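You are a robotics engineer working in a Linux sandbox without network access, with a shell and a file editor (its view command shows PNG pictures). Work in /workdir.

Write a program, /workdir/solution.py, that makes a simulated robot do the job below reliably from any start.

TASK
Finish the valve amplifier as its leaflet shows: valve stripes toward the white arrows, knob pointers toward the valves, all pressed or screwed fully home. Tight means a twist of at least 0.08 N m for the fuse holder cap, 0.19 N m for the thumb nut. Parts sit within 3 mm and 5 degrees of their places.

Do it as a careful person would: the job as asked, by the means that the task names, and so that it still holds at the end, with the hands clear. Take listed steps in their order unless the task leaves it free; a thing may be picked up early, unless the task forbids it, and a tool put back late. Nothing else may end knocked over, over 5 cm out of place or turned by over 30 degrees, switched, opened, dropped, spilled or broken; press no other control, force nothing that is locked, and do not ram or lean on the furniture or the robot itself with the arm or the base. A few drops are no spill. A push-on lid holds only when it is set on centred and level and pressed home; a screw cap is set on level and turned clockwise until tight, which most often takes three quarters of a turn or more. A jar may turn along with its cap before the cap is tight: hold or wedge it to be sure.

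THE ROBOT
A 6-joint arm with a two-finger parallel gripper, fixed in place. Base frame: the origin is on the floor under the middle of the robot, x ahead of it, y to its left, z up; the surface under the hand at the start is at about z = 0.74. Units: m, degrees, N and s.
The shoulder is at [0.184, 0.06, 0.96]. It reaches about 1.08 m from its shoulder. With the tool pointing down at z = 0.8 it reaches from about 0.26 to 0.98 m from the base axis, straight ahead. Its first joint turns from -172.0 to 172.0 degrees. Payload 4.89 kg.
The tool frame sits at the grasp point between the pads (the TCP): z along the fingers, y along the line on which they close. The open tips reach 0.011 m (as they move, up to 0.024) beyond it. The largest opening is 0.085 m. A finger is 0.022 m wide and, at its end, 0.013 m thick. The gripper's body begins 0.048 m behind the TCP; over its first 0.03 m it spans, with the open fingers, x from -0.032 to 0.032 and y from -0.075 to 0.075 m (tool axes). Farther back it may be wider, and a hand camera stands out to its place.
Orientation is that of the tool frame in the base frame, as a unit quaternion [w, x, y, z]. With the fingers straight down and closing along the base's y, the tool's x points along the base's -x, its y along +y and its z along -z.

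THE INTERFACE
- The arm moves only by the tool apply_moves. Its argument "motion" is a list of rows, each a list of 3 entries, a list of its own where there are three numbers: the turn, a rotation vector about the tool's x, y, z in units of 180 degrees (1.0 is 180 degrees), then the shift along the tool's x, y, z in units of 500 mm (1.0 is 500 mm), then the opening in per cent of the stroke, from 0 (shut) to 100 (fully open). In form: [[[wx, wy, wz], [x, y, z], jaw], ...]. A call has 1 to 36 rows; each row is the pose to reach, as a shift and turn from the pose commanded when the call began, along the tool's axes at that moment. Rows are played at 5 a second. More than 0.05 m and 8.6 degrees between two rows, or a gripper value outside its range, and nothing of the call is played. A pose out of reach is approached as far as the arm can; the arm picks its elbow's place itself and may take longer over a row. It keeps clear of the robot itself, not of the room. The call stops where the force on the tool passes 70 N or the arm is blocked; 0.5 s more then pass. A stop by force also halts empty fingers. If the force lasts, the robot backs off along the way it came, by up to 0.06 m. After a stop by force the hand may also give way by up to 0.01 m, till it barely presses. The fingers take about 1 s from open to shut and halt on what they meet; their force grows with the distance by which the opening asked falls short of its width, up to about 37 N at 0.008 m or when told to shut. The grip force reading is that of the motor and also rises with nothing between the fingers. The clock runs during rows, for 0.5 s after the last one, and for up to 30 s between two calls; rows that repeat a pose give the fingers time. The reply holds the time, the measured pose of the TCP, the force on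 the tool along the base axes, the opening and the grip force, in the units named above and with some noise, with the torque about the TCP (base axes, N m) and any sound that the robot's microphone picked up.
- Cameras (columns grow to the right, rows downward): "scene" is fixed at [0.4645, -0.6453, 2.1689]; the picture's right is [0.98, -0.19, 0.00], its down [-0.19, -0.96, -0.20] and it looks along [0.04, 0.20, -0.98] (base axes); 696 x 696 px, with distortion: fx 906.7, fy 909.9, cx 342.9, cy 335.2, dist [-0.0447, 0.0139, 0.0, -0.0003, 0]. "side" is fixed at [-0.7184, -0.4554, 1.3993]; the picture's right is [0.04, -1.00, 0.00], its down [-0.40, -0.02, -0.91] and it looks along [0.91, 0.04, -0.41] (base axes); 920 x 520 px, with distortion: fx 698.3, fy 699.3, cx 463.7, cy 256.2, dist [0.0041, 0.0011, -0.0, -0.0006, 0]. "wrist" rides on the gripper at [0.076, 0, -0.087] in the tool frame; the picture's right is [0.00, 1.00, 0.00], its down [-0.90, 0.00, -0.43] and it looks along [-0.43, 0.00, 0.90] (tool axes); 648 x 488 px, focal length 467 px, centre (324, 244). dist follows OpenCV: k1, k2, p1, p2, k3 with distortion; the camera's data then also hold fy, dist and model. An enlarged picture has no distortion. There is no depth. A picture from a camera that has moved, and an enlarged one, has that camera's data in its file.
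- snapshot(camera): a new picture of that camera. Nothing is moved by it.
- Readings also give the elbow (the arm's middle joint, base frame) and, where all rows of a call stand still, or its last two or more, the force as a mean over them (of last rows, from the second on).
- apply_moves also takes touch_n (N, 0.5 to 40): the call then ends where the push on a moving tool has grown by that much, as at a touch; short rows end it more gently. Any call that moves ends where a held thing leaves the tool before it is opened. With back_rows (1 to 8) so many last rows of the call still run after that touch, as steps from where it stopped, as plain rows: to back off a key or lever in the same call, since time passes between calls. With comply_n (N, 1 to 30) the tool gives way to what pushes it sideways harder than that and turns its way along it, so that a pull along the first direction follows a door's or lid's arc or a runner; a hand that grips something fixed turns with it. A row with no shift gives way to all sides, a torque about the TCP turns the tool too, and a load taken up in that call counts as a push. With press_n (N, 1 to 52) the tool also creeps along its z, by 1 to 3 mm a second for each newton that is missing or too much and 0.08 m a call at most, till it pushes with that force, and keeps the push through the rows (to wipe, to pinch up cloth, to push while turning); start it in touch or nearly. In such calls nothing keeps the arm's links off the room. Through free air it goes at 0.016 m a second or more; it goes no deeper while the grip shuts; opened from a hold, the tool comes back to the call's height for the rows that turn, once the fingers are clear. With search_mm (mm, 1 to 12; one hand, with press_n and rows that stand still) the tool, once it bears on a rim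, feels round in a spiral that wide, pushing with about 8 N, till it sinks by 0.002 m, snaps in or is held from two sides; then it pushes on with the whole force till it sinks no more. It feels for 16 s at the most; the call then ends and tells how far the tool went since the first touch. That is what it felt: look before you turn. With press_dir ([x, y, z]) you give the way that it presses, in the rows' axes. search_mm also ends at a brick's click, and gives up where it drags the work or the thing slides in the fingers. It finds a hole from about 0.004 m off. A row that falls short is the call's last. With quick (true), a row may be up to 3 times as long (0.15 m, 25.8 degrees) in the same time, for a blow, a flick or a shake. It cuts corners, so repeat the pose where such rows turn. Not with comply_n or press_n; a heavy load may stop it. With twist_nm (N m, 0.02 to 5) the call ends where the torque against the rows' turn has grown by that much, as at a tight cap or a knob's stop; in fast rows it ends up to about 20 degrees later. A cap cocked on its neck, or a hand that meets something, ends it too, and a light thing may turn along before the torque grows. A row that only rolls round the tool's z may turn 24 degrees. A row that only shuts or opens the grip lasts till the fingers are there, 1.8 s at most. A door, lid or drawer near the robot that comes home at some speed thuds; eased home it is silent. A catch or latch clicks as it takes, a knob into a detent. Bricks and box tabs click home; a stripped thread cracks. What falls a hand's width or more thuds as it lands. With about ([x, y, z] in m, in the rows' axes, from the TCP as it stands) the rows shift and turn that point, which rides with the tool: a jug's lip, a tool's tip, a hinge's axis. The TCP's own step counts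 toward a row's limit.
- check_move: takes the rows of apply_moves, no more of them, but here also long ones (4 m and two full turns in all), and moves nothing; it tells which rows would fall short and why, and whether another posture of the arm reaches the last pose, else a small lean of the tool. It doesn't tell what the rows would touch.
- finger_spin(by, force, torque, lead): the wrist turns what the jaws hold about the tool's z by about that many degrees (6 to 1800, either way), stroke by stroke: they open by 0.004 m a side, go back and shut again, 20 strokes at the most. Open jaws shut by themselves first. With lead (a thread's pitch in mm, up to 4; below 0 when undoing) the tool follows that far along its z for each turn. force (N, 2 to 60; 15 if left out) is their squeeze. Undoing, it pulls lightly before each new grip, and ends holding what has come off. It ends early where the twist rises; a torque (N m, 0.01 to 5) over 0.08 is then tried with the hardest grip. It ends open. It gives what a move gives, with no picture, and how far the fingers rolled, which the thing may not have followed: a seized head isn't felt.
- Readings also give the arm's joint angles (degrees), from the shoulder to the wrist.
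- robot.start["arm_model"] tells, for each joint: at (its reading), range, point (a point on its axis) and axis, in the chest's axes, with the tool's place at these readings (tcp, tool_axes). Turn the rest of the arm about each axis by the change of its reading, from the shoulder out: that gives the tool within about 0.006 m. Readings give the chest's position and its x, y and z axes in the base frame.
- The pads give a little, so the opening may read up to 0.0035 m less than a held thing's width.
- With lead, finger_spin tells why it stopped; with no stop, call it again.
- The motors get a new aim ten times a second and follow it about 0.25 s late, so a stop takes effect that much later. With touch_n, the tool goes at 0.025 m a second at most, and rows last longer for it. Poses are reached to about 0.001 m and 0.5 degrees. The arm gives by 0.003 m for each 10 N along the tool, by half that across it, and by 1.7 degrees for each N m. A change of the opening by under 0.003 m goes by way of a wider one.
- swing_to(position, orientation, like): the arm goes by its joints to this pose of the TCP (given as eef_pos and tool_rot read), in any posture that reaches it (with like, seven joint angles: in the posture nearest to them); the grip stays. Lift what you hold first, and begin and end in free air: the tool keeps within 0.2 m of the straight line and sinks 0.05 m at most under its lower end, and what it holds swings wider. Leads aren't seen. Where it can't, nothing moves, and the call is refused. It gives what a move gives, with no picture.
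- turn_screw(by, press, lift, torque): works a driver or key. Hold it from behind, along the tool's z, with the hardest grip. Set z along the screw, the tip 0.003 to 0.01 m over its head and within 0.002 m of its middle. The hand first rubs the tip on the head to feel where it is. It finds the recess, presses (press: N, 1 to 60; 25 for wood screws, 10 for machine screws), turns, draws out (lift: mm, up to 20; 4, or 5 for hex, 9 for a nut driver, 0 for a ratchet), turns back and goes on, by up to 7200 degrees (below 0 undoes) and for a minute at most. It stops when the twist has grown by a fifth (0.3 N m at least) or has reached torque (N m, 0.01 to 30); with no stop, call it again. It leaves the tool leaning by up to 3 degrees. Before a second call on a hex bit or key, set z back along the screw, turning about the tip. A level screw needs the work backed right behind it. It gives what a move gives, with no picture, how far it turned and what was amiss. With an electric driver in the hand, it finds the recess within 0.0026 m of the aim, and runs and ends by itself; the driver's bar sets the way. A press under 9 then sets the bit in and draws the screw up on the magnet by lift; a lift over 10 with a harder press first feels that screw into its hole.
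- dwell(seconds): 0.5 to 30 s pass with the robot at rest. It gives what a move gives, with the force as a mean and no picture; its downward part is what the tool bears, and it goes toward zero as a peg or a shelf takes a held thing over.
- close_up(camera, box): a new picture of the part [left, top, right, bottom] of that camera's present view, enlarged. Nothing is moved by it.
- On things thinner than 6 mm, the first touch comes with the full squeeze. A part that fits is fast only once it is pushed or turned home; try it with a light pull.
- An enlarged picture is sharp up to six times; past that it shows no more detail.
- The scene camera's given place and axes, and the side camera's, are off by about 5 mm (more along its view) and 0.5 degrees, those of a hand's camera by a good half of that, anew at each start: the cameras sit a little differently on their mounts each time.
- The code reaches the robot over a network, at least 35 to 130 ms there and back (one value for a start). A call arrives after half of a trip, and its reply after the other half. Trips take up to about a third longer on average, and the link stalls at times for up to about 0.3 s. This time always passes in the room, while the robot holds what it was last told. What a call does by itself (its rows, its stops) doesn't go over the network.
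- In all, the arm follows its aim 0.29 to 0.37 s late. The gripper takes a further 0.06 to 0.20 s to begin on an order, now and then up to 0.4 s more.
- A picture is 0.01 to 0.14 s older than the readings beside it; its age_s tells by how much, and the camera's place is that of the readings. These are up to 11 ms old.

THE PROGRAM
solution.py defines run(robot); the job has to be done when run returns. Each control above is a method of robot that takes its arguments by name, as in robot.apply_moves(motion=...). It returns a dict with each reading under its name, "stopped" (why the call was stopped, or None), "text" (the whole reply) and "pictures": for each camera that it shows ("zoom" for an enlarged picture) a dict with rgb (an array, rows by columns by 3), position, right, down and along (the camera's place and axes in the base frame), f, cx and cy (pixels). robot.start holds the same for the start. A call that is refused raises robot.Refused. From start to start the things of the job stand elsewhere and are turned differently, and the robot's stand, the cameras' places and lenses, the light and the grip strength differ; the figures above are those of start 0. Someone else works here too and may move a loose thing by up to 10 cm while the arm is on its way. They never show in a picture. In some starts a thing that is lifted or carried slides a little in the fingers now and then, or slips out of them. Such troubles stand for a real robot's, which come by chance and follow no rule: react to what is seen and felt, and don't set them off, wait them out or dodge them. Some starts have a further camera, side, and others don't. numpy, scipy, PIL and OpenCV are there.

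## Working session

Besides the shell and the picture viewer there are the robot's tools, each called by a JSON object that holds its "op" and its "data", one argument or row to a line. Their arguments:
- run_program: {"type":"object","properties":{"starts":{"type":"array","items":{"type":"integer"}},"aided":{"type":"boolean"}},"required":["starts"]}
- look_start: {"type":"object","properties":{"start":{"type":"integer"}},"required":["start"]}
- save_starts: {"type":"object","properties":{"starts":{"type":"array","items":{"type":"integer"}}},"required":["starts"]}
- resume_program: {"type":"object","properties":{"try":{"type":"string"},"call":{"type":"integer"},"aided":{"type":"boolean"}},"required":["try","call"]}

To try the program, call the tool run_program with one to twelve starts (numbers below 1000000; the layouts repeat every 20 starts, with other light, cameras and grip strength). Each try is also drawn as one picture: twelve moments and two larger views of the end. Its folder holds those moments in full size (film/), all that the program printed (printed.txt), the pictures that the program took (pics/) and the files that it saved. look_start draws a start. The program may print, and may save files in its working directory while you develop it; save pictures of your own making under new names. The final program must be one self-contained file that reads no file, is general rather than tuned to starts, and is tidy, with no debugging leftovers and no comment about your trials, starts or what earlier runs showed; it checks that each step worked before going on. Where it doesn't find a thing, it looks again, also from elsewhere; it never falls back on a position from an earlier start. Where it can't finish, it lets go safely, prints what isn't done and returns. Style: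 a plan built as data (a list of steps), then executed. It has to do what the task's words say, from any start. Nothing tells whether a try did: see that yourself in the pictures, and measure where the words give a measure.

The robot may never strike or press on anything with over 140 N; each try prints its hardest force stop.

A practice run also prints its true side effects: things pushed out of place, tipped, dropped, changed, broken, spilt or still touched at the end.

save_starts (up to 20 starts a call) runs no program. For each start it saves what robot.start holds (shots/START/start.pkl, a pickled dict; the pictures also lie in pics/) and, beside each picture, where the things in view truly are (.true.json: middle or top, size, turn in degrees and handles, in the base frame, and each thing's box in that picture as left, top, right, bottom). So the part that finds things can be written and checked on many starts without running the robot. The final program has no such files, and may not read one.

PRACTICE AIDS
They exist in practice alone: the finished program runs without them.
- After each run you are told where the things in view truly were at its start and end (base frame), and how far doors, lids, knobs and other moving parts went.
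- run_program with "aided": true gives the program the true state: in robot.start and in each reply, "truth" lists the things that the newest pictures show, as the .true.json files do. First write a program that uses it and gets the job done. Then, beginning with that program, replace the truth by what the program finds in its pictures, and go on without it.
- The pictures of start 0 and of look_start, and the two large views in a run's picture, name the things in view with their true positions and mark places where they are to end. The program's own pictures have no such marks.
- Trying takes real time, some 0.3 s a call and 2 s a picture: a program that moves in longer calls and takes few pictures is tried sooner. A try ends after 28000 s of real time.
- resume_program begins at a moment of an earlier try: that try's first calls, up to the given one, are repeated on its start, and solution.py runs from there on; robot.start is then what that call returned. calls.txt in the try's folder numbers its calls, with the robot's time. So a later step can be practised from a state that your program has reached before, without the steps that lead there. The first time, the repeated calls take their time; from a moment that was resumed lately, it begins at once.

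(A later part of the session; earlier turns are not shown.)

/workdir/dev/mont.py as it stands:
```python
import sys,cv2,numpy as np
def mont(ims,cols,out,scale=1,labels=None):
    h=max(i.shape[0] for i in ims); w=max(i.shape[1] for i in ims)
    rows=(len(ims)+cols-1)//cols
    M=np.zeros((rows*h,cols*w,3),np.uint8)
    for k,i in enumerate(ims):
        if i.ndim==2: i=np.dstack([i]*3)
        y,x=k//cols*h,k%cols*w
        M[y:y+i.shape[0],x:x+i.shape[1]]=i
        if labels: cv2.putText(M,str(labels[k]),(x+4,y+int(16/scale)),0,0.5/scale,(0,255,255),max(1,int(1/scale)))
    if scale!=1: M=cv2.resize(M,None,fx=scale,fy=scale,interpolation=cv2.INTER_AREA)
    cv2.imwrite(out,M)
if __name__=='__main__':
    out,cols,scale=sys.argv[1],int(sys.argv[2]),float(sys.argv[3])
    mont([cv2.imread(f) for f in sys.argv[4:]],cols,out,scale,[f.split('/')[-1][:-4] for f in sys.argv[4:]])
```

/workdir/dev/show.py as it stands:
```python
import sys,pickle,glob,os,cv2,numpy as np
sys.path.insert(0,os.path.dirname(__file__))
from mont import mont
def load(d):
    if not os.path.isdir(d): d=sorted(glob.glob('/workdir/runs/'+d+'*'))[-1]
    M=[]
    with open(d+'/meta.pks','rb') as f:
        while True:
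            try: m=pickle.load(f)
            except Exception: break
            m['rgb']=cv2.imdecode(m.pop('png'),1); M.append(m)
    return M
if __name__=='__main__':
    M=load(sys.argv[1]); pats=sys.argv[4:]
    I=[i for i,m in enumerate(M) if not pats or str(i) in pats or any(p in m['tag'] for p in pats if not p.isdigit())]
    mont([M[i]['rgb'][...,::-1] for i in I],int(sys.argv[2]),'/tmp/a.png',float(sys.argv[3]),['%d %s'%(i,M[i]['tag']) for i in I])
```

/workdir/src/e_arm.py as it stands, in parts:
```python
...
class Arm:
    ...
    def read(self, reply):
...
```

{"op": "run_program", "data": {
  "starts": [3,9],
  "aided": true
}}

```text
start 3: the program ran to its end; ended at 929 s after 325 calls; force stops 0; side effects: none; picture: runs/014_start3/film.png
truly, at the start (base frame, m): amplifier chassis middle [0.539, -0.305, 0.841], turned -97.0 degrees; fuse middle [0.48, -0.045, 0.76], turned -93.0 degrees; valve guard middle [0.549, 0.069, 0.747], turned -4.0 degrees; short preamp valve middle [0.532, -0.048, 0.785], turned -78.0 degrees; valve shield can middle [0.581, -0.643, 0.782], turned -94.0 degrees; short preamp valve middle [0.644, -0.053, 0.785], turned -113.0 degrees; valve shield can middle [0.695, -0.551, 0.782], turned -117.0 degrees; tall power valve middle [0.588, -0.05, 0.796], turned -118.0 degrees; tall power valve middle [0.756, -0.059, 0.796], turned -83.0 degrees; bulbous rectifier valve middle [0.7, -0.056, 0.802], turned -63.0 degrees; pointer knob middle [0.522, -0.631, 0.749], turned -57.0 degrees; pointer knob middle [0.394, -0.524, 0.749], turned -93.0 degrees; pointer knob middle [0.44, -0.591, 0.749], turned -103.0 degrees; pointer knob middle [0.414, -0.659, 0.749], turned -52.0 degrees; lamp jewel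 middle [0.507, -0.566, 0.75], turned -63.0 degrees; fuse holder cap middle [0.521, -0.688, 0.755], turned -109.0 degrees
truly, at the end (base frame, m): amplifier chassis middle [0.539, -0.305, 0.841], turned -97.0 degrees; fuse middle [0.461, -0.431, 0.821], turned -49.0 degrees; valve guard middle [0.534, -0.303, 0.922], turned -97.0 degrees; short preamp valve middle [0.532, -0.048, 0.785], turned -78.0 degrees; valve shield can middle [0.581, -0.643, 0.782], turned -94.0 degrees; short preamp valve middle [0.644, -0.053, 0.785], turned -113.0 degrees; valve shield can middle [0.695, -0.551, 0.782], turned -117.0 degrees; tall power valve middle [0.588, -0.05, 0.796], turned -118.0 degrees; tall power valve middle [0.756, -0.059, 0.796], turned -83.0 degrees; bulbous rectifier valve middle [0.7, -0.056, 0.802], turned -63.0 degrees; pointer knob middle [0.522, -0.631, 0.749], turned -57.0 degrees; pointer knob middle [0.394, -0.524, 0.749], turned -93.0 degrees; pointer knob middle [0.44, -0.591, 0.749], turned -103.0 degrees; pointer knob middle [0.414, -0.659, 0.749], turned -52.0 degrees; lamp jewel middle [0.507, -0.566, 0.75], turned -63.0 degrees; fuse holder cap middle [0.461, -0.431, 0.828], turned 18.0 degrees

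start 9: the program ran to its end; ended at 633 s after 273 calls; force stops 0; side effects: none; picture: runs/014_start9/film.png
truly, at the start (base frame, m): amplifier chassis middle [0.483, -0.394, 0.841], turned -134.0 degrees; fuse middle [0.54, -0.119, 0.76], turned -130.0 degrees; valve guard middle [0.839, -0.219, 0.747], turned -56.0 degrees; short preamp valve middle [0.58, -0.153, 0.785], turned -115.0 degrees; valve shield can middle [0.396, -0.644, 0.782], turned -130.0 degrees; short preamp valve middle [0.666, -0.224, 0.785], turned -150.0 degrees; valve shield can middle [0.369, -0.756, 0.782], turned -148.0 degrees; tall power valve middle [0.623, -0.189, 0.796], turned -155.0 degrees; tall power valve middle [0.752, -0.296, 0.796], turned -120.0 degrees; bulbous rectifier valve middle [0.709, -0.26, 0.802], turned -100.0 degrees; pointer knob middle [0.225, -0.489, 0.749], turned -114.0 degrees; pointer knob middle [0.247, -0.439, 0.749], turned 167.0 degrees; pointer knob middle [0.285, -0.407, 0.749], turned -105.0 degrees; pointer knob middle [0.264, -0.635, 0.749], turned -86.0 degrees; lamp jewel middle [0.317, -0.525, 0.75], turned -129.0 degrees; fuse holder cap middle [0.31, -0.608, 0.755], turned -108.0 degrees
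truly, at the end (base frame, m): amplifier chassis middle [0.483, -0.394, 0.841], turned -134.0 degrees; fuse middle [0.345, -0.449, 0.821], turned -92.0 degrees; valve guard middle [0.48, -0.391, 0.922], turned -134.0 degrees; short preamp valve middle [0.58, -0.153, 0.785], turned -115.0 degrees; valve shield can middle [0.396, -0.644, 0.782], turned -130.0 degrees; short preamp valve middle [0.666, -0.224, 0.785], turned -150.0 degrees; valve shield can middle [0.369, -0.756, 0.782], turned -148.0 degrees; tall power valve middle [0.623, -0.189, 0.796], turned -155.0 degrees; tall power valve middle [0.752, -0.296, 0.796], turned -120.0 degrees; bulbous rectifier valve middle [0.709, -0.26, 0.802], turned -100.0 degrees; pointer knob middle [0.225, -0.489, 0.749], turned -114.0 degrees; pointer knob middle [0.247, -0.439, 0.749], turned 167.0 degrees; pointer knob middle [0.285, -0.407, 0.749], turned -105.0 degrees; pointer knob middle [0.264, -0.635, 0.749], turned -86.0 degrees; lamp jewel middle [0.317, -0.525, 0.75], turned -129.0 degrees; fuse holder cap middle [0.345, -0.449, 0.828], turned -20.0 degrees
failed Trouble('the arm was stopped on its way: stopped in row 13: the held thing left the tool; the commanded pose is now the measured one')
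```

```bash
cd /workdir; sed -n '/== cap/,$p' runs/014_start3/log.txt | grep -v "^  #\|^settle\|^travel" | sed 's/np.float64//g; s/array//g' | cut -c1-215 | head -130
```

```text
== cap
  * inspect fuse holder cap 0.42 [0.6 1.  0. ] | truth [0.4 0.1] top -1.2 yaw -109.0 tilt 0
  * way 11.34 0.00
  * inspect fuse holder cap 0.43 [-0.6  0.3  0. ] | truth [ 1.  -0.2] top -1.2 yaw -109.0 tilt 0
feel<grasp<take t 121.7 [384.   33.1  42.8] h 0.0 F [ 0.4 -0.2  0.2] Tz 0.02 w 33.8 0.0 
set_jaw<grasp<take t 125.0 [383.   34.1  44.3] h 0.0 F [-0.7  0.3  1. ] Tz 0.01 w 21.6 20.4 
  * hold fuse holder cap 0.47 [ -0.2   0.4 -44.3] [-0.4 -0.3 -0. ] | truth [1.4 0. ] top -0.2 yaw -109.0 tilt 0
move<grasp<take t 126.7 [382.8  33.6  63.7] h 0.0 F [ 0.7 -0.1 -0.4] Tz 0.03 w 21.6 20.2 
{-180: -2, -175: 0, -170: 5, -165: 9, -160: 9, -155: 8, -150: 9, -145: 9, -140: 10, -135: 6, -130: 1, -125: -4, -120: -8, -115: -14, -110: -19, -105: -22, -100: -19, -95: -14, -90: -9, -85: -4, -80: 1, -75: 5, -70: 
  * panel 0.73 [-0.4  0.5  0. ]
  * hold fuse holder cap 0.53 [ -0.6   0.1 -44.3] [ 3.7  0.  -3.4] | truth [-1.5 -1.3] top 3.5 yaw -64.0 tilt 0
  * room [5.7] 45.00
move<bring t 135.9 [134.6 -55.  141.6] h 45.0 F [ 0.1 -0.3 -0.1] Tz 0.0 w 21.6 20.6 
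feel t 141.8 [135.3 -57.2 120. ] h 45.0 F [-0.2 -3.3 -0.6] Tz 0.03 w 21.6 21.1 ["stopped in row 22: the force on the tool changed by as much as was asked; the commanded pose now lies on the row's line, as far al"]
feel t 142.8 [135.2 -57.2 120. ] h 45.0 F [ 0.3 -3.8  0.4] Tz 0.0 w 21.6 21.0 ["stopped in row 2: the force on the tool changed by as much as was asked; the commanded pose now lies on the row's line, as far alo"]
   truth [('fuse holder cap', ([135.3, -56.8,  89.9]), 32, 0)]
_run_code t 145.1 [135.1 -57.1 119.9] h 25.1 F [-3.1 -6.2  2.2] Tz -0.01 w 21.6 20.7 
_run_code t 147.1 [135.  -57.  119.9] h 5.0 F [-3.  -5.2  4.2] Tz 0.0 w 21.6 20.4 
   truth [('fuse holder cap', ([135.3, -56.8,  89.9]), -8, 0)]
set_jaw t 148.9 [135.  -57.  119.9] h 5.0 F [-0.6  0.3  0. ] Tz 0.0 w 31.1 0.0 
move t 150.8 [133.4 -57.2 118.4] h 44.9 F [-0.4 -0.5  0.2] Tz -0.02 w 31.1 0.0 
set_jaw t 154.1 [134.5 -56.1 120.4] h 44.7 F [ 1.1 -0.6  0.1] Tz 0.0 w 21.5 20.9 
_run_code t 156.2 [134.6 -55.9 120.3] h 25.1 F [-0.3 -2.8  5. ] Tz 0.0 w 21.5 21.1 
_run_code t 158.3 [134.7 -55.9 120.2] h 4.9 F [ 0.6 -2.8  4.1] Tz -0.04 w 21.5 21.0 
   truth [('fuse holder cap', ([135.3, -56.8,  89.9]), -47, 0)]
set_jaw t 160.1 [134.7 -55.9 120.1] h 4.9 F [-0.1 -0.1  0.3] Tz -0.02 w 30.4 0.0 
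move t 162.0 [134.  -55.9 118.8] h 45.2 F [1.  0.1 0.5] Tz -0.01 w 30.4 0.0 
set_jaw t 164.3 [134.8 -56.3 119.3] h 45.1 F [ 2.6 -1.9 -0.5] Tz -0.04 w 22.1 20.9 
_run_code t 166.4 [134.9 -56.2 119.2] h 25.1 F [ 0.2 -2.8  1.3] Tz 0.03 w 22.1 20.5 
_run_code t 168.5 [135.  -56.2 119.1] h 5.0 F [ 0.5 -2.1  3.6] Tz 0.01 w 22.1 20.8 
   truth [('fuse holder cap', ([135.3, -56.8,  89.9]), -88, 0)]
set_jaw t 170.5 [135.1 -56.2 119.1] h 5.0 F [-0.1 -0.6  0.3] Tz 0.0 w 30.9 0.0 
move t 172.4 [134.2 -56.3 117.9] h 45.2 F [-0.4  0.  -0.4] Tz 0.02 w 30.9 0.1 
set_jaw t 174.8 [134.9 -56.4 118.2] h 45.2 F [-0.6  1.2  0. ] Tz 0.03 w 22.0 20.8 
_run_code t 176.9 [134.9 -56.2 118.2] h 25.2 F [-0.3  0.8  4.7] Tz 0.01 w 22.0 20.7 
_run_code t 178.9 [135.1 -56.1 118.1] h 5.1 F [0.6 0.7 2.5] Tz 0.03 w 22.0 20.8 
   truth [('fuse holder cap', ([135.3, -56.8,  88.9]), -129, 0)]
set_jaw t 180.6 [135.2 -56.3 117.1] h 5.1 F [ 0.3 -0.3 -0.5] Tz 0.0 w 30.8 0.1 
move t 182.2 [135.4 -56.7 116. ] h 45.1 F [-0.2  0.1 -0.3] Tz -0.02 w 30.8 0.0 
set_jaw t 184.6 [134.8 -56.4 116.2] h 44.9 F [0.8 0.7 0.3] Tz -0.01 w 21.6 20.4 
_run_code t 186.7 [134.9 -56.4 116.2] h 25.2 F [-0.7 -0.2  2.9] Tz -0.01 w 21.6 21.2 
_run_code t 188.8 [135.1 -56.3 116.2] h 5.2 F [-0.4 -0.1  1.9] Tz -0.01 w 21.6 21.0 
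   truth [('fuse holder cap', ([135.3, -56.8,  88.9]), -167, 0)]
set_jaw t 190.2 [135.2 -56.3 115.1] h 5.2 F [0.7 0.1 0. ] Tz -0.02 w 31.3 0.0 
move t 191.9 [135.1 -56.4 114.4] h 44.7 F [ 0.3 -0.1  0.7] Tz 0.03 w 31.3 0.1 
set_jaw t 193.4 [135.  -56.5 114.4] h 44.7 F [-0.6  0.3 -0.4] Tz 0.01 w 22.0 20.3 
_run_code t 195.5 [135.1 -56.5 114.3] h 25.1 F [-1.6  1.2  6.1] Tz -0.01 w 22.0 20.8 
_run_code t 197.6 [135.2 -56.4 114.2] h 5.0 F [0.2 0.1 3.5] Tz 0.02 w 22.0 21.1 
   truth [('fuse holder cap', ([135.3, -56.8,  88.9]), 152, 0)]
set_jaw t 199.2 [135.2 -56.6 113.1] h 5.0 F [0.  0.3 0.5] Tz 0.02 w 31.2 0.2 
move t 201.0 [136.1 -56.4 111. ] h 44.7 F [ 0.5 -0.6 -0.6] Tz 0.02 w 31.2 0.0 
set_jaw t 203.4 [135.  -56.3 113.3] h 44.9 F [-0.8  1.2  0.5] Tz 0.01 w 21.9 21.1 
_run_code t 205.5 [135.1 -56.3 113.2] h 25.0 F [-1.   0.5  5.9] Tz -0.01 w 21.9 21.2 
_run_code t 207.6 [135.2 -56.4 113.1] h 4.9 F [-4.2  0.3  3.4] Tz -0.01 w 21.9 21.1 
   truth [('fuse holder cap', ([135.3, -56.8,  88.9]), 111, 0)]
set_jaw t 209.4 [135.2 -56.4 113.1] h 4.9 F [-1.   0.1 -0.4] Tz -0.02 w 30.8 0.0 
move t 211.3 [135.  -56.6 112.2] h 45.1 F [-0.5  1.   0.1] Tz -0.01 w 30.8 0.0 
set_jaw t 212.8 [134.9 -56.7 112.3] h 45.0 F [ 0.  -0.1  1.4] Tz -0.03 w 21.8 20.5 
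_run_code t 214.8 [134.9 -56.7 112.2] h 25.1 F [-0.8 -0.1  3.1] Tz 0.01 w 21.8 20.7 
_run_code t 216.9 [134.9 -56.7 112.1] h 5.0 F [-0.7  1.5  5.7] Tz 0.03 w 21.8 20.4 
   truth [('fuse holder cap', ([135.3, -56.8,  88.9]), 71, 0)]
set_jaw t 218.9 [135.  -56.7 112.1] h 5.0 F [ 0.2 -0.5 -0.1] Tz 0.01 w 31.2 0.1 
move t 220.8 [135.1 -56.4 110.1] h 45.0 F [-0.4 -0.6  0.8] Tz 0.01 w 31.2 0.0 
set_jaw t 226.7 [134.7 -56.4 111.4] h 44.9 F [ 2.  -1.9 -0.6] Tz 0.0 w 21.7 20.7 
_run_code t 228.8 [134.9 -56.3 111.3] h 24.9 F [-0.3 -0.1  4.8] Tz 0.02 w 21.7 20.9 
_run_code t 230.9 [135.  -56.3 111.3] h 5.0 F [-0.7  0.3  2.9] Tz 0.01 w 21.7 20.7 
   truth [('fuse holder cap', ([135.3, -56.8,  88.9]), 31, 0)]
set_jaw t 232.3 [134.8 -56.3 109.8] h 5.0 F [-0.4 -0.2 -0.1] Tz -0.02 w 30.8 0.0 
move t 234.2 [134.9 -56.3 108.1] h 45.1 F [ 0.7 -0.3 -0.4] Tz 0.02 w 30.8 0.1 
set_jaw t 238.3 [134.7 -56.2 109.3] h 45.0 F [-1.  -0.1  0.5] Tz 0.0 w 21.3 21.4 
_run_code t 240.4 [134.8 -56.1 109.2] h 25.2 F [-0.2  0.8  2.5] Tz 0.0 w 21.3 21.3 
_run_code t 242.4 [134.9 -56.1 109.1] h 5.1 F [0.2 1.3 2.5] Tz 0.01 w 21.3 21.0 
   truth [('fuse holder cap', ([135.3, -56.8,  88.9]), -9, 0)]
set_jaw t 243.9 [134.8 -56.4 107.8] h 5.1 F [ 0.4  0.3 -0.9] Tz -0.01 w 30.7 0.1 
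move t 245.5 [133.8 -56.3 106.1] h 45.2 F [ 0.5 -0.1  0.9] Tz 0.0 w 30.7 0.0 
set_jaw t 249.7 [134.7 -56.5 107.2] h 45.1 F [ 0.8 -0.4 -0.4] Tz -0.01 w 22.1 21.1 
_run_code t 251.7 [134.9 -56.4 107.1] h 24.9 F [-0.8  0.6  4.6] Tz 0.02 w 22.1 20.6 
_run_code t 253.8 [135.  -56.4 107. ] h 5.0 F [0.4 1.1 3.3] Tz 0.01 w 21.5 20.9 
   truth [('fuse holder cap', ([135.3, -56.8,  88.9]), -48, 0)]
set_jaw t 255.2 [135.1 -56.6 105.6] h 5.0 F [-0.5  0.3  0.1] Tz -0.01 w 30.8 0.1 
move t 257.1 [135.  -56.5 103.2] h 45.0 F [ 0.2  0.1 -0.3] Tz -0.01 w 30.8 0.1 
set_jaw t 260.3 [134.9 -56.4 105.3] h 44.9 F [-0.4  0.2 -0.3] Tz 0.01 w 22.0 21.6 
_run_code t 262.4 [135.  -56.4 105.3] h 25.0 F [-0.8  0.5  1.5] Tz 0.01 w 22.0 21.0 
_run_code t 264.5 [135.1 -56.4 105.2] h 4.9 F [0.  0.1 2.8] Tz 0.02 w 22.0 20.3 
   truth [('fuse holder cap', ([135.3, -56.8,  88.9]), -88, 0)]
set_jaw t 265.9 [135.  -56.4 104.2] h 4.9 F [-0.3 -0.2 -0.5] Tz 0.0 w 31.5 0.0 
move t 267.8 [133.9 -56.6 103.4] h 45.2 F [-0.5  0.2  0.9] Tz -0.03 w 31.5 0.1 
set_jaw t 274.5 [135.  -56.6 103.4] h 45.1 F [-0.2  0.7 -0.5] Tz -0.02 w 21.7 21.0 
_run_code t 276.6 [135.1 -56.6 103.3] h 24.9 F [-0.4  1.1  4.6] Tz -0.01 w 21.7 21.1 
_run_code t 278.4 [135.  -56.5 103.2] h 5.7 F [ 0.1 -0.7  0.4] Tz 0.02 w 21.7 21.0 ['stopped in row 6: the torque grew by the amount asked; the commanded pose is now the measured one']
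   truth [('fuse holder cap', ([135.3, -56.8,  88.9]), -128, 0)]
set_jaw t 280.0 [135.  -56.5 103.3] h 5.8 F [-1.2  0.3 -0.6] Tz 0.02 w 30.8 0.0 
move t 281.7 [135.4 -56.3 103.2] h 45.1 F [-0.3 -0.4 -0.1] Tz 0.0 w 30.8 0.1 
set_jaw t 285.8 [134.7 -56.  104.1] h 45.1 F [ 0.   1.1 -0.1] Tz 0.01 w 21.7 20.7 
_run_code<_run_module_as_main t 291.3 [135.  -55.9 104. ] h 15.2 F [0.2 0.2 0.2] Tz -0.02 w 32.7 0.0 ['fingers rolled: 30.0', 'strokes: 1']
   truth [('fuse holder cap', ([135.3, -56.8,  87.9]), -157, 0)]
move t 293.5 [133.9 -56.3 102.9] h 45.0 F [-0.3 -0.9  0.4] Tz 0.0 w 31.1 0.0 
_run_code<_run_module_as_main t 301.0 [134.8 -56.1 104.8] h 14.8 F [ 0.1 -0.2  0.4] Tz -0.03 w 33.0 0.0 ['fingers rolled: 30.0', 'strokes: 1']
   truth [('fuse holder cap', ([135.3, -56.8,  87.9]), 173, 0)]
move t 302.6 [134.9 -57.2 103.4] h 45.3 F [ 0.  -0.7 -0.3] Tz 0.0 w 30.9 0.0 
_run_code<_run_module_as_main t 309.3 [134.8 -56.3 104.5] h 15.0 F [ 0.   0.2 -0.2] Tz 0.0 w 33.1 0.1 ['fingers rolled: 30.0', 'strokes: 1']
   truth [('fuse holder cap', ([135.3, -56.8,  87.9]), 143, 0)]
move t 310.9 [134.1 -57.4 104.6] h 45.0 F [-0.6 -0.3  0.8] Tz 0.01 w 30.9 0.0 
_run_code<_run_module_as_main t 320.2 [135.  -56.5 104.7] h 15.1 F [-0.3 -0.9 -0.3] Tz -0.01 w 32.8 0.0 ['fingers rolled: 30.0', 'strokes: 1']
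   truth [('fuse holder cap', ([135.3, -56.8,  87.9]), 115, 0)]
move t 321.9 [135.  -56.4 103.6] h 44.7 F [ 0.3 -0.4  0.1] Tz -0.02 w 30.8 0.0 
set_jaw<let_go t 322.9 [135.  -56.4 103.6] h 44.6 F [-1.  -0.1  0. ] Tz -0.01 w 33.8 0.1 
move t 325.8 [133.7 -55.8 134.3] h 44.6 F [-0.1 -0.5 -0.8] Tz 0.04 w 33.8 0.0 
  * inspect fuse holder cap 0.48 [-0.2 -1.   0. ] | truth [0.4 0.7] top -0.2 yaw 18.0 tilt 0
== guard
  * 0.80 [22.5]
  * 0.77 [ 0.5 -0.1  0. ] -0.02
feel t 342.8 [-371.1  -30.7   22.3] h 2.8 F [-0.6 -0.7 -0.2] Tz -0.01 w 65.6 0.0 
set_jaw t 348.7 [-372.   -31.3   22.5] h 2.8 F [-1.  -0.2  0.8] Tz 0.0 w 54.3 21.2 
  * hold 0.73 [ -0.1  -0.  -22.5] 0.13
move t 350.8 [-373.1  -31.8   53.4] h 2.8 F [-0.4  0.1 -1.6] Tz 0.0 w 54.3 21.1 
  * hold 0.60 [  0.2  -0.1 -22.5] 0.14
   truth [('valve guard', ([-372.8,  -31.9,   37.9]), 93, 0)]
  * hold 0.53 [ -0.2   0.2 -22.5] 0.27
move t 360.5 [  0.1  -2.1 219.5] h -90.4 F [-0.7 -0.9 -2. ] Tz 0.0 w 54.3 20.8 
   truth [('valve guard', ([ -0.8,  -0.3, 202.9]), 0, 0)]
feel t 366.6 [ -0.3  -0.4 197.6] h -90.1 F [ 0.7  0.6 -0.5] Tz 0.13 w 54.3 21.3 ["stopped in row 23: the force on the tool changed by as much as was asked; the commanded pose now lies on the row's line, as far al"]
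  * guard down [-0.2  0.6  1.1]
   truth [('valve guard', ([ -0.8,  -0.3, 181.9]), 0, 0)]
set_jaw<let_go t 368.3 [ -0.3  -0.4 197.6] h -90.5 F [-0.3  0.2 -0.4] Tz 0.04 w 66.3 0.1 
move t 371.1 [ -0.4  -0.5 228. ] h -90.5 F [ 0.1 -0.5  0. ] Tz -0.01 w 66.3 0.1 
   truth [('valve guard', ([ -0.8,  -0.3, 181.9]), 0, 0)]
== nut
  * inspect thumb nut 0.58 [-0.9  2.1  0. ]
  * way 9.94 -60.00
```

```bash
cd /workdir; sed -n '/== nut/,$p' runs/014_start3/log.txt | grep -v "^  #\|^settle\|^travel\|truth \[\]" | sed 's/np.float64//g; s/array//g; s/<_run_module_as_main//' | cut -c1-235 | head -60; echo; grep -n "stopped" runs/014_start9/log.txt | cut -c1-200; tail -32 runs/014_start9/log.txt | grep -v "^  File\|^    " | cut -c1-200; grep "('fuse holder cap" runs/014_start9/log.txt | cut -c30-100 | sed 's/np.float64//g; s/array//g' | tr '\n' ' '; grep -h "^{-180" runs/014_start*/log.txt
```

```text
== nut
  * inspect thumb nut 0.58 [-0.9  2.1  0. ]
  * way 9.94 -60.00
  * inspect thumb nut 0.49 [ 0.  -1.4  0. ]
feel<grasp<take t 388.6 [262.   88.1  28.5] h -60.0 F [-1.1 -0.6 -0.4] Tz -0.01 w 36.7 0.0 
set_jaw<grasp<take t 392.7 [263.9  89.2  29.4] h -60.5 F [0.3 0.8 0.2] Tz 0.02 w 26.0 20.8 
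  * hold thumb nut 0.50 [ -0.5   0.2 -29.4] [-0.  -0.3  0. ]
move<grasp<take t 394.4 [264.   89.   50.8] h -60.5 F [-0.2  0.6  0.4] Tz 0.03 w 26.0 21.0 
  * panel 0.74 [0.1 0.2 0. ]
  * hold thumb nut 0.61 [ -0.5  -0.1 -29.4] [-1.9  0.   2.7]
  * room [81.] 0.00
move<bring t 402.8 [-149.2    2.6  237.4] h -0.4 F [-0.2 -0.5  0.2] Tz -0.03 w 25.4 21.1 
feel t 411.2 [-150.1    0.7  225.4] h -0.2 F [-0.2 -0.2  0.9] Tz -0.05 w 25.1 20.7 ["stopped in row 13: the force on the tool changed by as much as was asked; the commanded pose now lies on the row's line, as far al"]
  * nut down [0.2 0.  8. ]
_run_code t 431.2 [-149.8    0.3  224.4] h -180.0 F [-0.2 -0.2 -0.7] Tz 0.0 w 37.7 0.0 ['fingers rolled: 360.0', 'strokes: 3']
_run_code t 459.6 [-149.7    0.2  224. ] h 179.9 F [-0.3 -1.5  0.1] Tz 0.01 w 37.7 0.1 ['fingers rolled: 360.0', 'strokes: 3']
_run_code t 488.0 [-149.8    0.6  223.2] h -180.0 F [-0.2 -0.3 -0.2] Tz 0.0 w 37.7 0.0 ['fingers rolled: 360.0', 'strokes: 3']
_run_code t 516.4 [-149.8    1.5  222.5] h 179.9 F [-0.1  0.2 -0.2] Tz 0.01 w 37.7 0.0 ['fingers rolled: 360.0', 'strokes: 3']
_run_code t 544.7 [-149.5    0.7  221.9] h 179.8 F [ 0.  -1.   0.3] Tz 0.0 w 37.7 0.1 ['fingers rolled: 360.0', 'strokes: 3']
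_run_code t 573.7 [-149.6    0.6  221.1] h 179.7 F [ 0.4  0.  -0.9] Tz 0.01 w 37.7 0.0 ['fingers rolled: 360.0', 'strokes: 3']
_run_code t 605.8 [-149.5   -0.2  221.2] h 179.9 F [-0.3  0.   0. ] Tz -0.01 w 37.6 0.0 ['fingers rolled: 360.0', 'strokes: 3']
_run_code t 636.1 [-149.8    0.6  220.7] h -179.7 F [0.6 0.  0. ] Tz -0.04 w 38.9 0.0 ['fingers rolled: 360.0', 'strokes: 3']
set_jaw<let_go t 637.9 [-149.8    0.6  220.6] h -179.7 F [-0.3 -0.1 -0.5] Tz 0.01 w 36.1 0.1 
move t 640.7 [-150.6    1.1  249.9] h -179.7 F [ 0.8 -0.3  0.4] Tz 0.02 w 36.1 0.1 
  * inspect thumb nut 0.57 [-1.2  0.3  0. ]
== nut
  * inspect thumb nut 0.62 [-0.9 -1.3  0. ]
  * way 2.18 -75.00
  * inspect thumb nut 0.52 [-0.3 -0.3  0. ]
feel<grasp<take t 651.7 [212.   67.   30.5] h -75.0 F [1.  2.8 5.5] Tz -0.06 w 36.1 0.1 
set_jaw<grasp<take t 654.9 [213.1  67.   29.8] h -75.0 F [1.4 4.6 8.9] Tz -0.07 w 25.8 21.3 
  * hold thumb nut 0.46 [  0.9  -0.1 -29.8] [ 0.1 -0.5  0. ]
move<grasp<take t 656.5 [214.   65.   46.4] h -75.0 F [-0.2 -0.8 -0.5] Tz -0.01 w 25.8 20.9 
  * panel 0.74 [ 0. -0.  0.]
  * hold thumb nut 0.47 [  1.   -0.6 -29.8] [-1.5 -0.   1.8]
  * room [81.] 0.00
move<bring t 664.9 [149.9  -1.6 233.3] h -0.2 F [-0.8  0.5 -0.9] Tz 0.0 w 25.8 20.7 
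feel t 668.5 [149.5  -1.3 232.2] h -0.2 F [ 1.3 -0.3 -0.6] Tz 0.0 w 25.8 20.3 ["stopped in row 6: the force on the tool changed by as much as was asked; the commanded pose now lies on the row's line, as far alo"]
feel t 669.8 [149.2  -0.7 232. ] h 0.3 F [ 0.4 -1.   0.1] Tz 0.0 w 25.8 20.8 ["stopped in row 4: the force on the tool changed by as much as was asked; the commanded pose now lies on the row's line, as far alo"]
feel t 671.5 [149.   -0.6 231.7] h -0.2 F [-0.8  0.1 -0.7] Tz 0.0 w 25.8 21.3 ["stopped in row 5: the force on the tool changed by as much as was asked; the commanded pose now lies on the row's line, as far alo"]
feel t 673.6 [150.   -0.4 225.6] h 0.2 F [ 1.2 -2.2 -2.8] Tz 0.02 w 24.9 21.1 ["stopped in row 8: the force on the tool changed by as much as was asked; the commanded pose now lies on the row's line, as far alo"]
  * nut down [ 0.6 -0.6  7.8]
_run_code t 693.6 [149.8   0.7 226.8] h 179.8 F [ 0.1  0.4 -0.8] Tz -0.03 w 38.1 0.0 ['fingers rolled: 360.0', 'strokes: 3']
_run_code t 722.3 [150.    0.1 226.1] h -180.0 F [0.7 0.2 0.1] Tz 0.0 w 38.1 0.1 ['fingers rolled: 360.0', 'strokes: 3']
_run_code t 751.1 [150.1   0.  225.6] h 179.9 F [0.6 0.4 0.1] Tz 0.0 w 38.1 0.1 ['fingers rolled: 360.0', 'strokes: 3']
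_run_code t 779.8 [149.9   0.4 224.8] h 179.7 F [ 0.5 -0.6  0.9] Tz 0.04 w 38.1 0.0 ['fingers rolled: 360.0', 'strokes: 3']
_run_code t 808.6 [150.2   0.  224. ] h 179.6 F [ 0.5 -0.1 -0.5] Tz 0.01 w 38.1 0.1 ['fingers rolled: 360.0', 'strokes: 3']
_run_code t 837.5 [150.2   0.  222.7] h 179.5 F [0.3 0.7 0.2] Tz 0.02 w 38.1 0.1 ['fingers rolled: 360.0', 'strokes: 3']
_run_code t 868.0 [150.1   0.2 221.6] h 179.7 F [ 0.1  0.7 -0.1] Tz 0.01 w 38.3 0.0 ['fingers rolled: 360.0', 'strokes: 3']
_run_code t 917.5 [150.1   0.5 221.2] h 179.5 F [ 0.2  0.1 -0.1] Tz -0.03 w 38.9 0.1 ['fingers rolled: 360.0', 'strokes: 6']
set_jaw<let_go t 919.3 [150.1   0.5 221.2] h 179.5 F [-0.6  0.4  0. ] Tz -0.03 w 36.4 0.1 
move t 922.2 [150.2   0.5 250.8] h 179.5 F [0.4 0.9 0.9] Tz -0.02 w 36.4 0.1 
  * inspect thumb nut 0.57 [-0.9  0.3  0. ]

69:feel<push_on t 104.1 [135.2 -56.3 124.9] h 34.9 F [ 0.6  0.6 -0.4] Tz 0.02 w 6.5 27.4 ["stopped in row 8: the force on the tool changed by as much as was asked; the commanded pose now lies on the r
70:feel<push_on t 108.5 [134.9 -56.6 109.4] h 34.9 F [0.2 0.3 1.1] Tz 0.01 w 6.5 27.0 ["stopped in row 19: the force on the tool changed by as much as was asked; the commanded pose now lies on the row
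102:feel t 144.4 [135.5 -57.4 118.5] h 45.0 F [-2.9  0.  -2.5] Tz 0.01 w 22.0 28.5 ["stopped in row 22: the force on the tool changed by as much as was asked; the commanded pose now lies on the row's 
278:feel t 375.9 [  0.2   0.2 197.6] h -89.7 F [ 0.  -1.7 -0.2] Tz -0.06 w 54.3 28.1 ["stopped in row 25: the force on the tool changed by as much as was asked; the commanded pose now lies on the row'
279:feel t 377.4 [ -0.1   0.5 197.6] h -89.8 F [-0.1  0.3  0.3] Tz -0.1 w 54.3 28.7 ["stopped in row 5: the force on the tool changed by as much as was asked; the commanded pose now lies on the row's 
280:feel t 379.0 [ -0.1   0.4 197.6] h -89.8 F [-0.4 -0.2  0.7] Tz -0.1 w 54.3 28.9 ["stopped in row 5: the force on the tool changed by as much as was asked; the commanded pose now lies on the row's 
281:feel t 380.6 [ -0.1   0.3 197.6] h -89.7 F [0.4 0.9 0.4] Tz -0.06 w 54.3 29.0 ["stopped in row 5: the force on the tool changed by as much as was asked; the commanded pose now lies on the row's li
315:feel t 418.0 [-149.9    0.6  224.7] h 0.1 F [ 2.8 -1.   0.5] Tz 0.03 w 24.8 28.5 ["stopped in row 14: the force on the tool changed by as much as was asked; the commanded pose now lies on the row'
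337:_run_code<_run_module_as_main t 611.5 [-149.4    0.4  223.3] h -27.6 F [-0.3  0.7  1.2] Tz -0.01 w 38.1 0.0 ['fingers rolled: 19.0', 'strokes: 2', 'stopped: the twist at the wrist rose to the torq
357:travel<go<bring t 632.5 [150.   -2.5 247.3] h -0.3 F [0.5 0.5 0.4] Tz 0.04 w 0.2 23.4 ['heard: thud', 'stopped in row 13: the held thing left the tool; the commanded pose is now the measured one']
369:    raise Trouble('the arm was stopped on its way: ' + self.stopped)
370:<run_path>.Trouble: the arm was stopped on its way: stopped in row 13: the held thing left the tool; the commanded pose is now the measured one
set_jaw<let_go t 613.4 [-149.4    0.4  223.3] h -27.6 F [-0.6  1.3  0.3] Tz -0.02 w 36.4 0.0 
move t 616.4 [-149.6    0.4  254. ] h -27.7 F [ 0.2  0.2 -0.5] Tz 0.0 w 36.4 0.1 
  # picture 68 look_at<inspect
  * inspect thumb nut 0.42 [ 1.  -1.1  0. ]
== nut
travel<go<take t 619.8 [203.3 178.9 245.4] h -0.3 F [0.  0.3 0.2] Tz 0.02 w 36.4 0.1 
  # picture 69 look_at<inspect<take<take
  * inspect thumb nut 0.56 [-2.4 -1.5  0. ]
  * way 11.30 0.00
travel<go<grasp t 623.6 [206.6 179.1  49.7] h -0.3 F [-0.4 -0.5  0.6] Tz -0.02 w 36.4 0.0 
  # picture 70 look_at<inspect<grasp<take
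  * inspect thumb nut 0.47 [-0.2  0.8  0. ]
feel<grasp<take t 625.7 [206.3 178.6  28.7] h -0.3 F [-0.3  0.  -0.8] Tz 0.01 w 36.4 0.0 
set_jaw<grasp<take t 627.5 [206.3 178.6  28.9] h -0.3 F [-0.1  0.   1. ] Tz 0.02 w 26.0 28.9 
  # picture 71 look_at<measure_hold<grasp<take
  * hold thumb nut 0.58 [ -0.   -0.  -28.9] [0.3 0.1 0. ]
move<grasp<take t 629.2 [207.3 178.   49.5] h -0.3 F [ 0.   0.7 -0.9] Tz -0.02 w 26.0 28.7 
travel<go<bring t 632.5 [150.   -2.5 247.3] h -0.3 F [0.5 0.5 0.4] Tz 0.04 w 0.2 23.4 ['heard: thud', 'stopped in row 13: the held thing left the tool; the commanded pose is now the measured one']
Traceback (most recent call last):
<run_path>.Trouble: the arm was stopped on its way: stopped in row 13: the held thing left the tool; the commanded pose is now the measured one

 ([134.8, -56.9,  90.1]), 71, 0)]  ([134.8, -56.9,  90.1]), 31, 0)]  ([134.8, -56.9,  90.1]), -9, 0)]  ([134.8, -56.9,  90.1]), -48, 0)]  ([134.8, -56.9,  89.1]), -88, 0)]  ([134.8, -56.9,  89.1]), -128, 0)]  ([134.8, -56.9,  89.1]), -167, 0)]  ([134.8, -56.9,  89.1]), 152, 0)]  ([134.8, -56.9,  89.1]), 111, 0)]  ([134.8, -56.9,  89.1]), 71, 0)]  ([134.8, -56.9,  89.1]), 31, 0)]  ([134.8, -56.9,  89.1]), -9, 0)]  ([134.8, -56.9,  89.1]), -48, 0)]  ([134.8, -56.9,  88.1]), -88, 0)]  ([134.8, -56.9,  88.1]), -129, 0)]  ([134.8, -56.9,  88.1]), -158, 0)]  ([134.8, -56.9,  88.1]), 172, 0)]  ([134.8, -56.9,  88.1]), 143, 0)]  ([134.8, -56.9,  88.1]), 114, 0)] {-180: -2, -175: 0, -170: 5, -165: 9, -160: 9, -155: 8, -150: 9, -145: 9, -140: 10, -135: 6, -130: 1, -125: -4, -120: -8, -115: -14, -110: -19, -105: -22, -100: -19, -95: -14, -90: -9, -85: -4, -80: 1, -75: 5, -70: 10, -65: 9, -60: 9, -55: 8, -50: 9, -45: 5, -40: 0, -35: -3, -30: -1, -25: 0, -20: 1, -15: 1, -10: 1, -5: 0, 0: -1, 5: -3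, 10: 0, 15: 4, 20: 9, 25: 8, 30: 9, 35: 9, 40: 10, 45: 6, 50: 1, 55: -4, 60: -8, 65: -14, 70: -19, 75: -22, 80: -19, 85: -14, 90: -9, 95: -4, 100: 1, 105: 5, 110: 10, 115: 9, 120: -99, 125: -99, 130: -99, 135: -99, 140: -99, 145: -99, 150: -2, 155: -2, 160: -2, 165: -2, 170: -2, 175: -2}
{-180: -2, -175: 0, -170: 5, -165: 9, -160: 9, -155: 8, -150: 9, -145: 9, -140: 10, -135: 6, -130: 1, -125: -4, -120: -8, -115: -14, -110: -19, -105: -22, -100: -19, -95: -14, -90: -9, -85: -4, -80: 1, -75: 5, -70: 10, -65: 9, -60: 9, -55: 8, -50: 9, -45: 5, -40: 0, -35: -3, -30: -1, -25: 0, -20: 1, -15: 1, -10: 1, -5: 0, 0: -1, 5: -3, 10: 0, 15: 4, 20: 9, 25: 8, 30: 9, 35: 9, 40: 10, 45: 6, 50: 1, 55: -4, 60: -8, 65: -14, 70: -19, 75: -22, 80: -19, 85: -14, 90: -9, 95: -4, 100: 1, 105: 5, 110: 10, 115: 9, 120: 9, 125: 8, 130: 9, 135: 10, 140: -99, 145: -99, 150: -99, 155: -99, 160: -99, 165: -99, 170: -2, 175: -2}
```

```bash
cd /workdir; ls runs/014_start9/film; sed -n '315,338p' runs/014_start9/log.txt | grep _run_code | cut -c30-200; python3 dev/show.py 014_start3 4 0.5 $(python3 -c "
import re
t=open('runs/014_start3/log.txt').read().split('== guard')[1]
n=re.findall(r'# picture (\d+)',t); print(' '.join(n[1:14]+[n[17],n[20],n[21],n[23],n[26],n[-3],n[-1]]))")
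```

```text
00_0s.png
01_28s.png
02_66s.png
03_96s.png
04_126s.png
05_162s.png
06_213s.png
07_266s.png
08_335s.png
09_418s.png
10_538s.png
11_633s.png
 t 447.9 [-149.9    0.   224.7] h 0.2 F [ 1.  -0.8 -0.2] Tz 0.01 w 38.1 0.1 ['fingers rolled: 360.0', 'strokes: 4']
 t 477.9 [-150.1   -0.3  224.4] h -0.1 F [ 0.2  0.3 -0.2] Tz -0.02 w 38.1 0.0 ['fingers rolled: 360.0', 'strokes: 4']
 t 507.5 [-149.9    0.2  224. ] h 0.2 F [ 0.1  0.1 -0.1] Tz 0.04 w 38.1 0.2 ['fingers rolled: 360.0', 'strokes: 4']
 t 538.2 [-149.6   -0.1  223.7] h 0.3 F [ 0.  -0.3  0.2] Tz 0.0 w 38.1 0.0 ['fingers rolled: 360.0', 'strokes: 4']
 t 568.1 [-149.4    0.4  223.4] h 0.2 F [-0.2 -0.7  0.1] Tz -0.01 w 38.1 0.0 ['fingers rolled: 360.0', 'strokes: 4']
 t 598.3 [-149.4    0.2  223.3] h 0.2 F [ 0.3  1.  -0.4] Tz -0.02 w 38.1 0.1 ['fingers rolled: 360.0', 'strokes: 4']
 t 611.5 [-149.4    0.4  223.3] h -27.6 F [-0.3  0.7  1.2] Tz -0.01 w 38.1 0.0 ['fingers rolled: 19.0', 'strokes: 2', 'stopped: the twist at the wrist rose to the torque a
```

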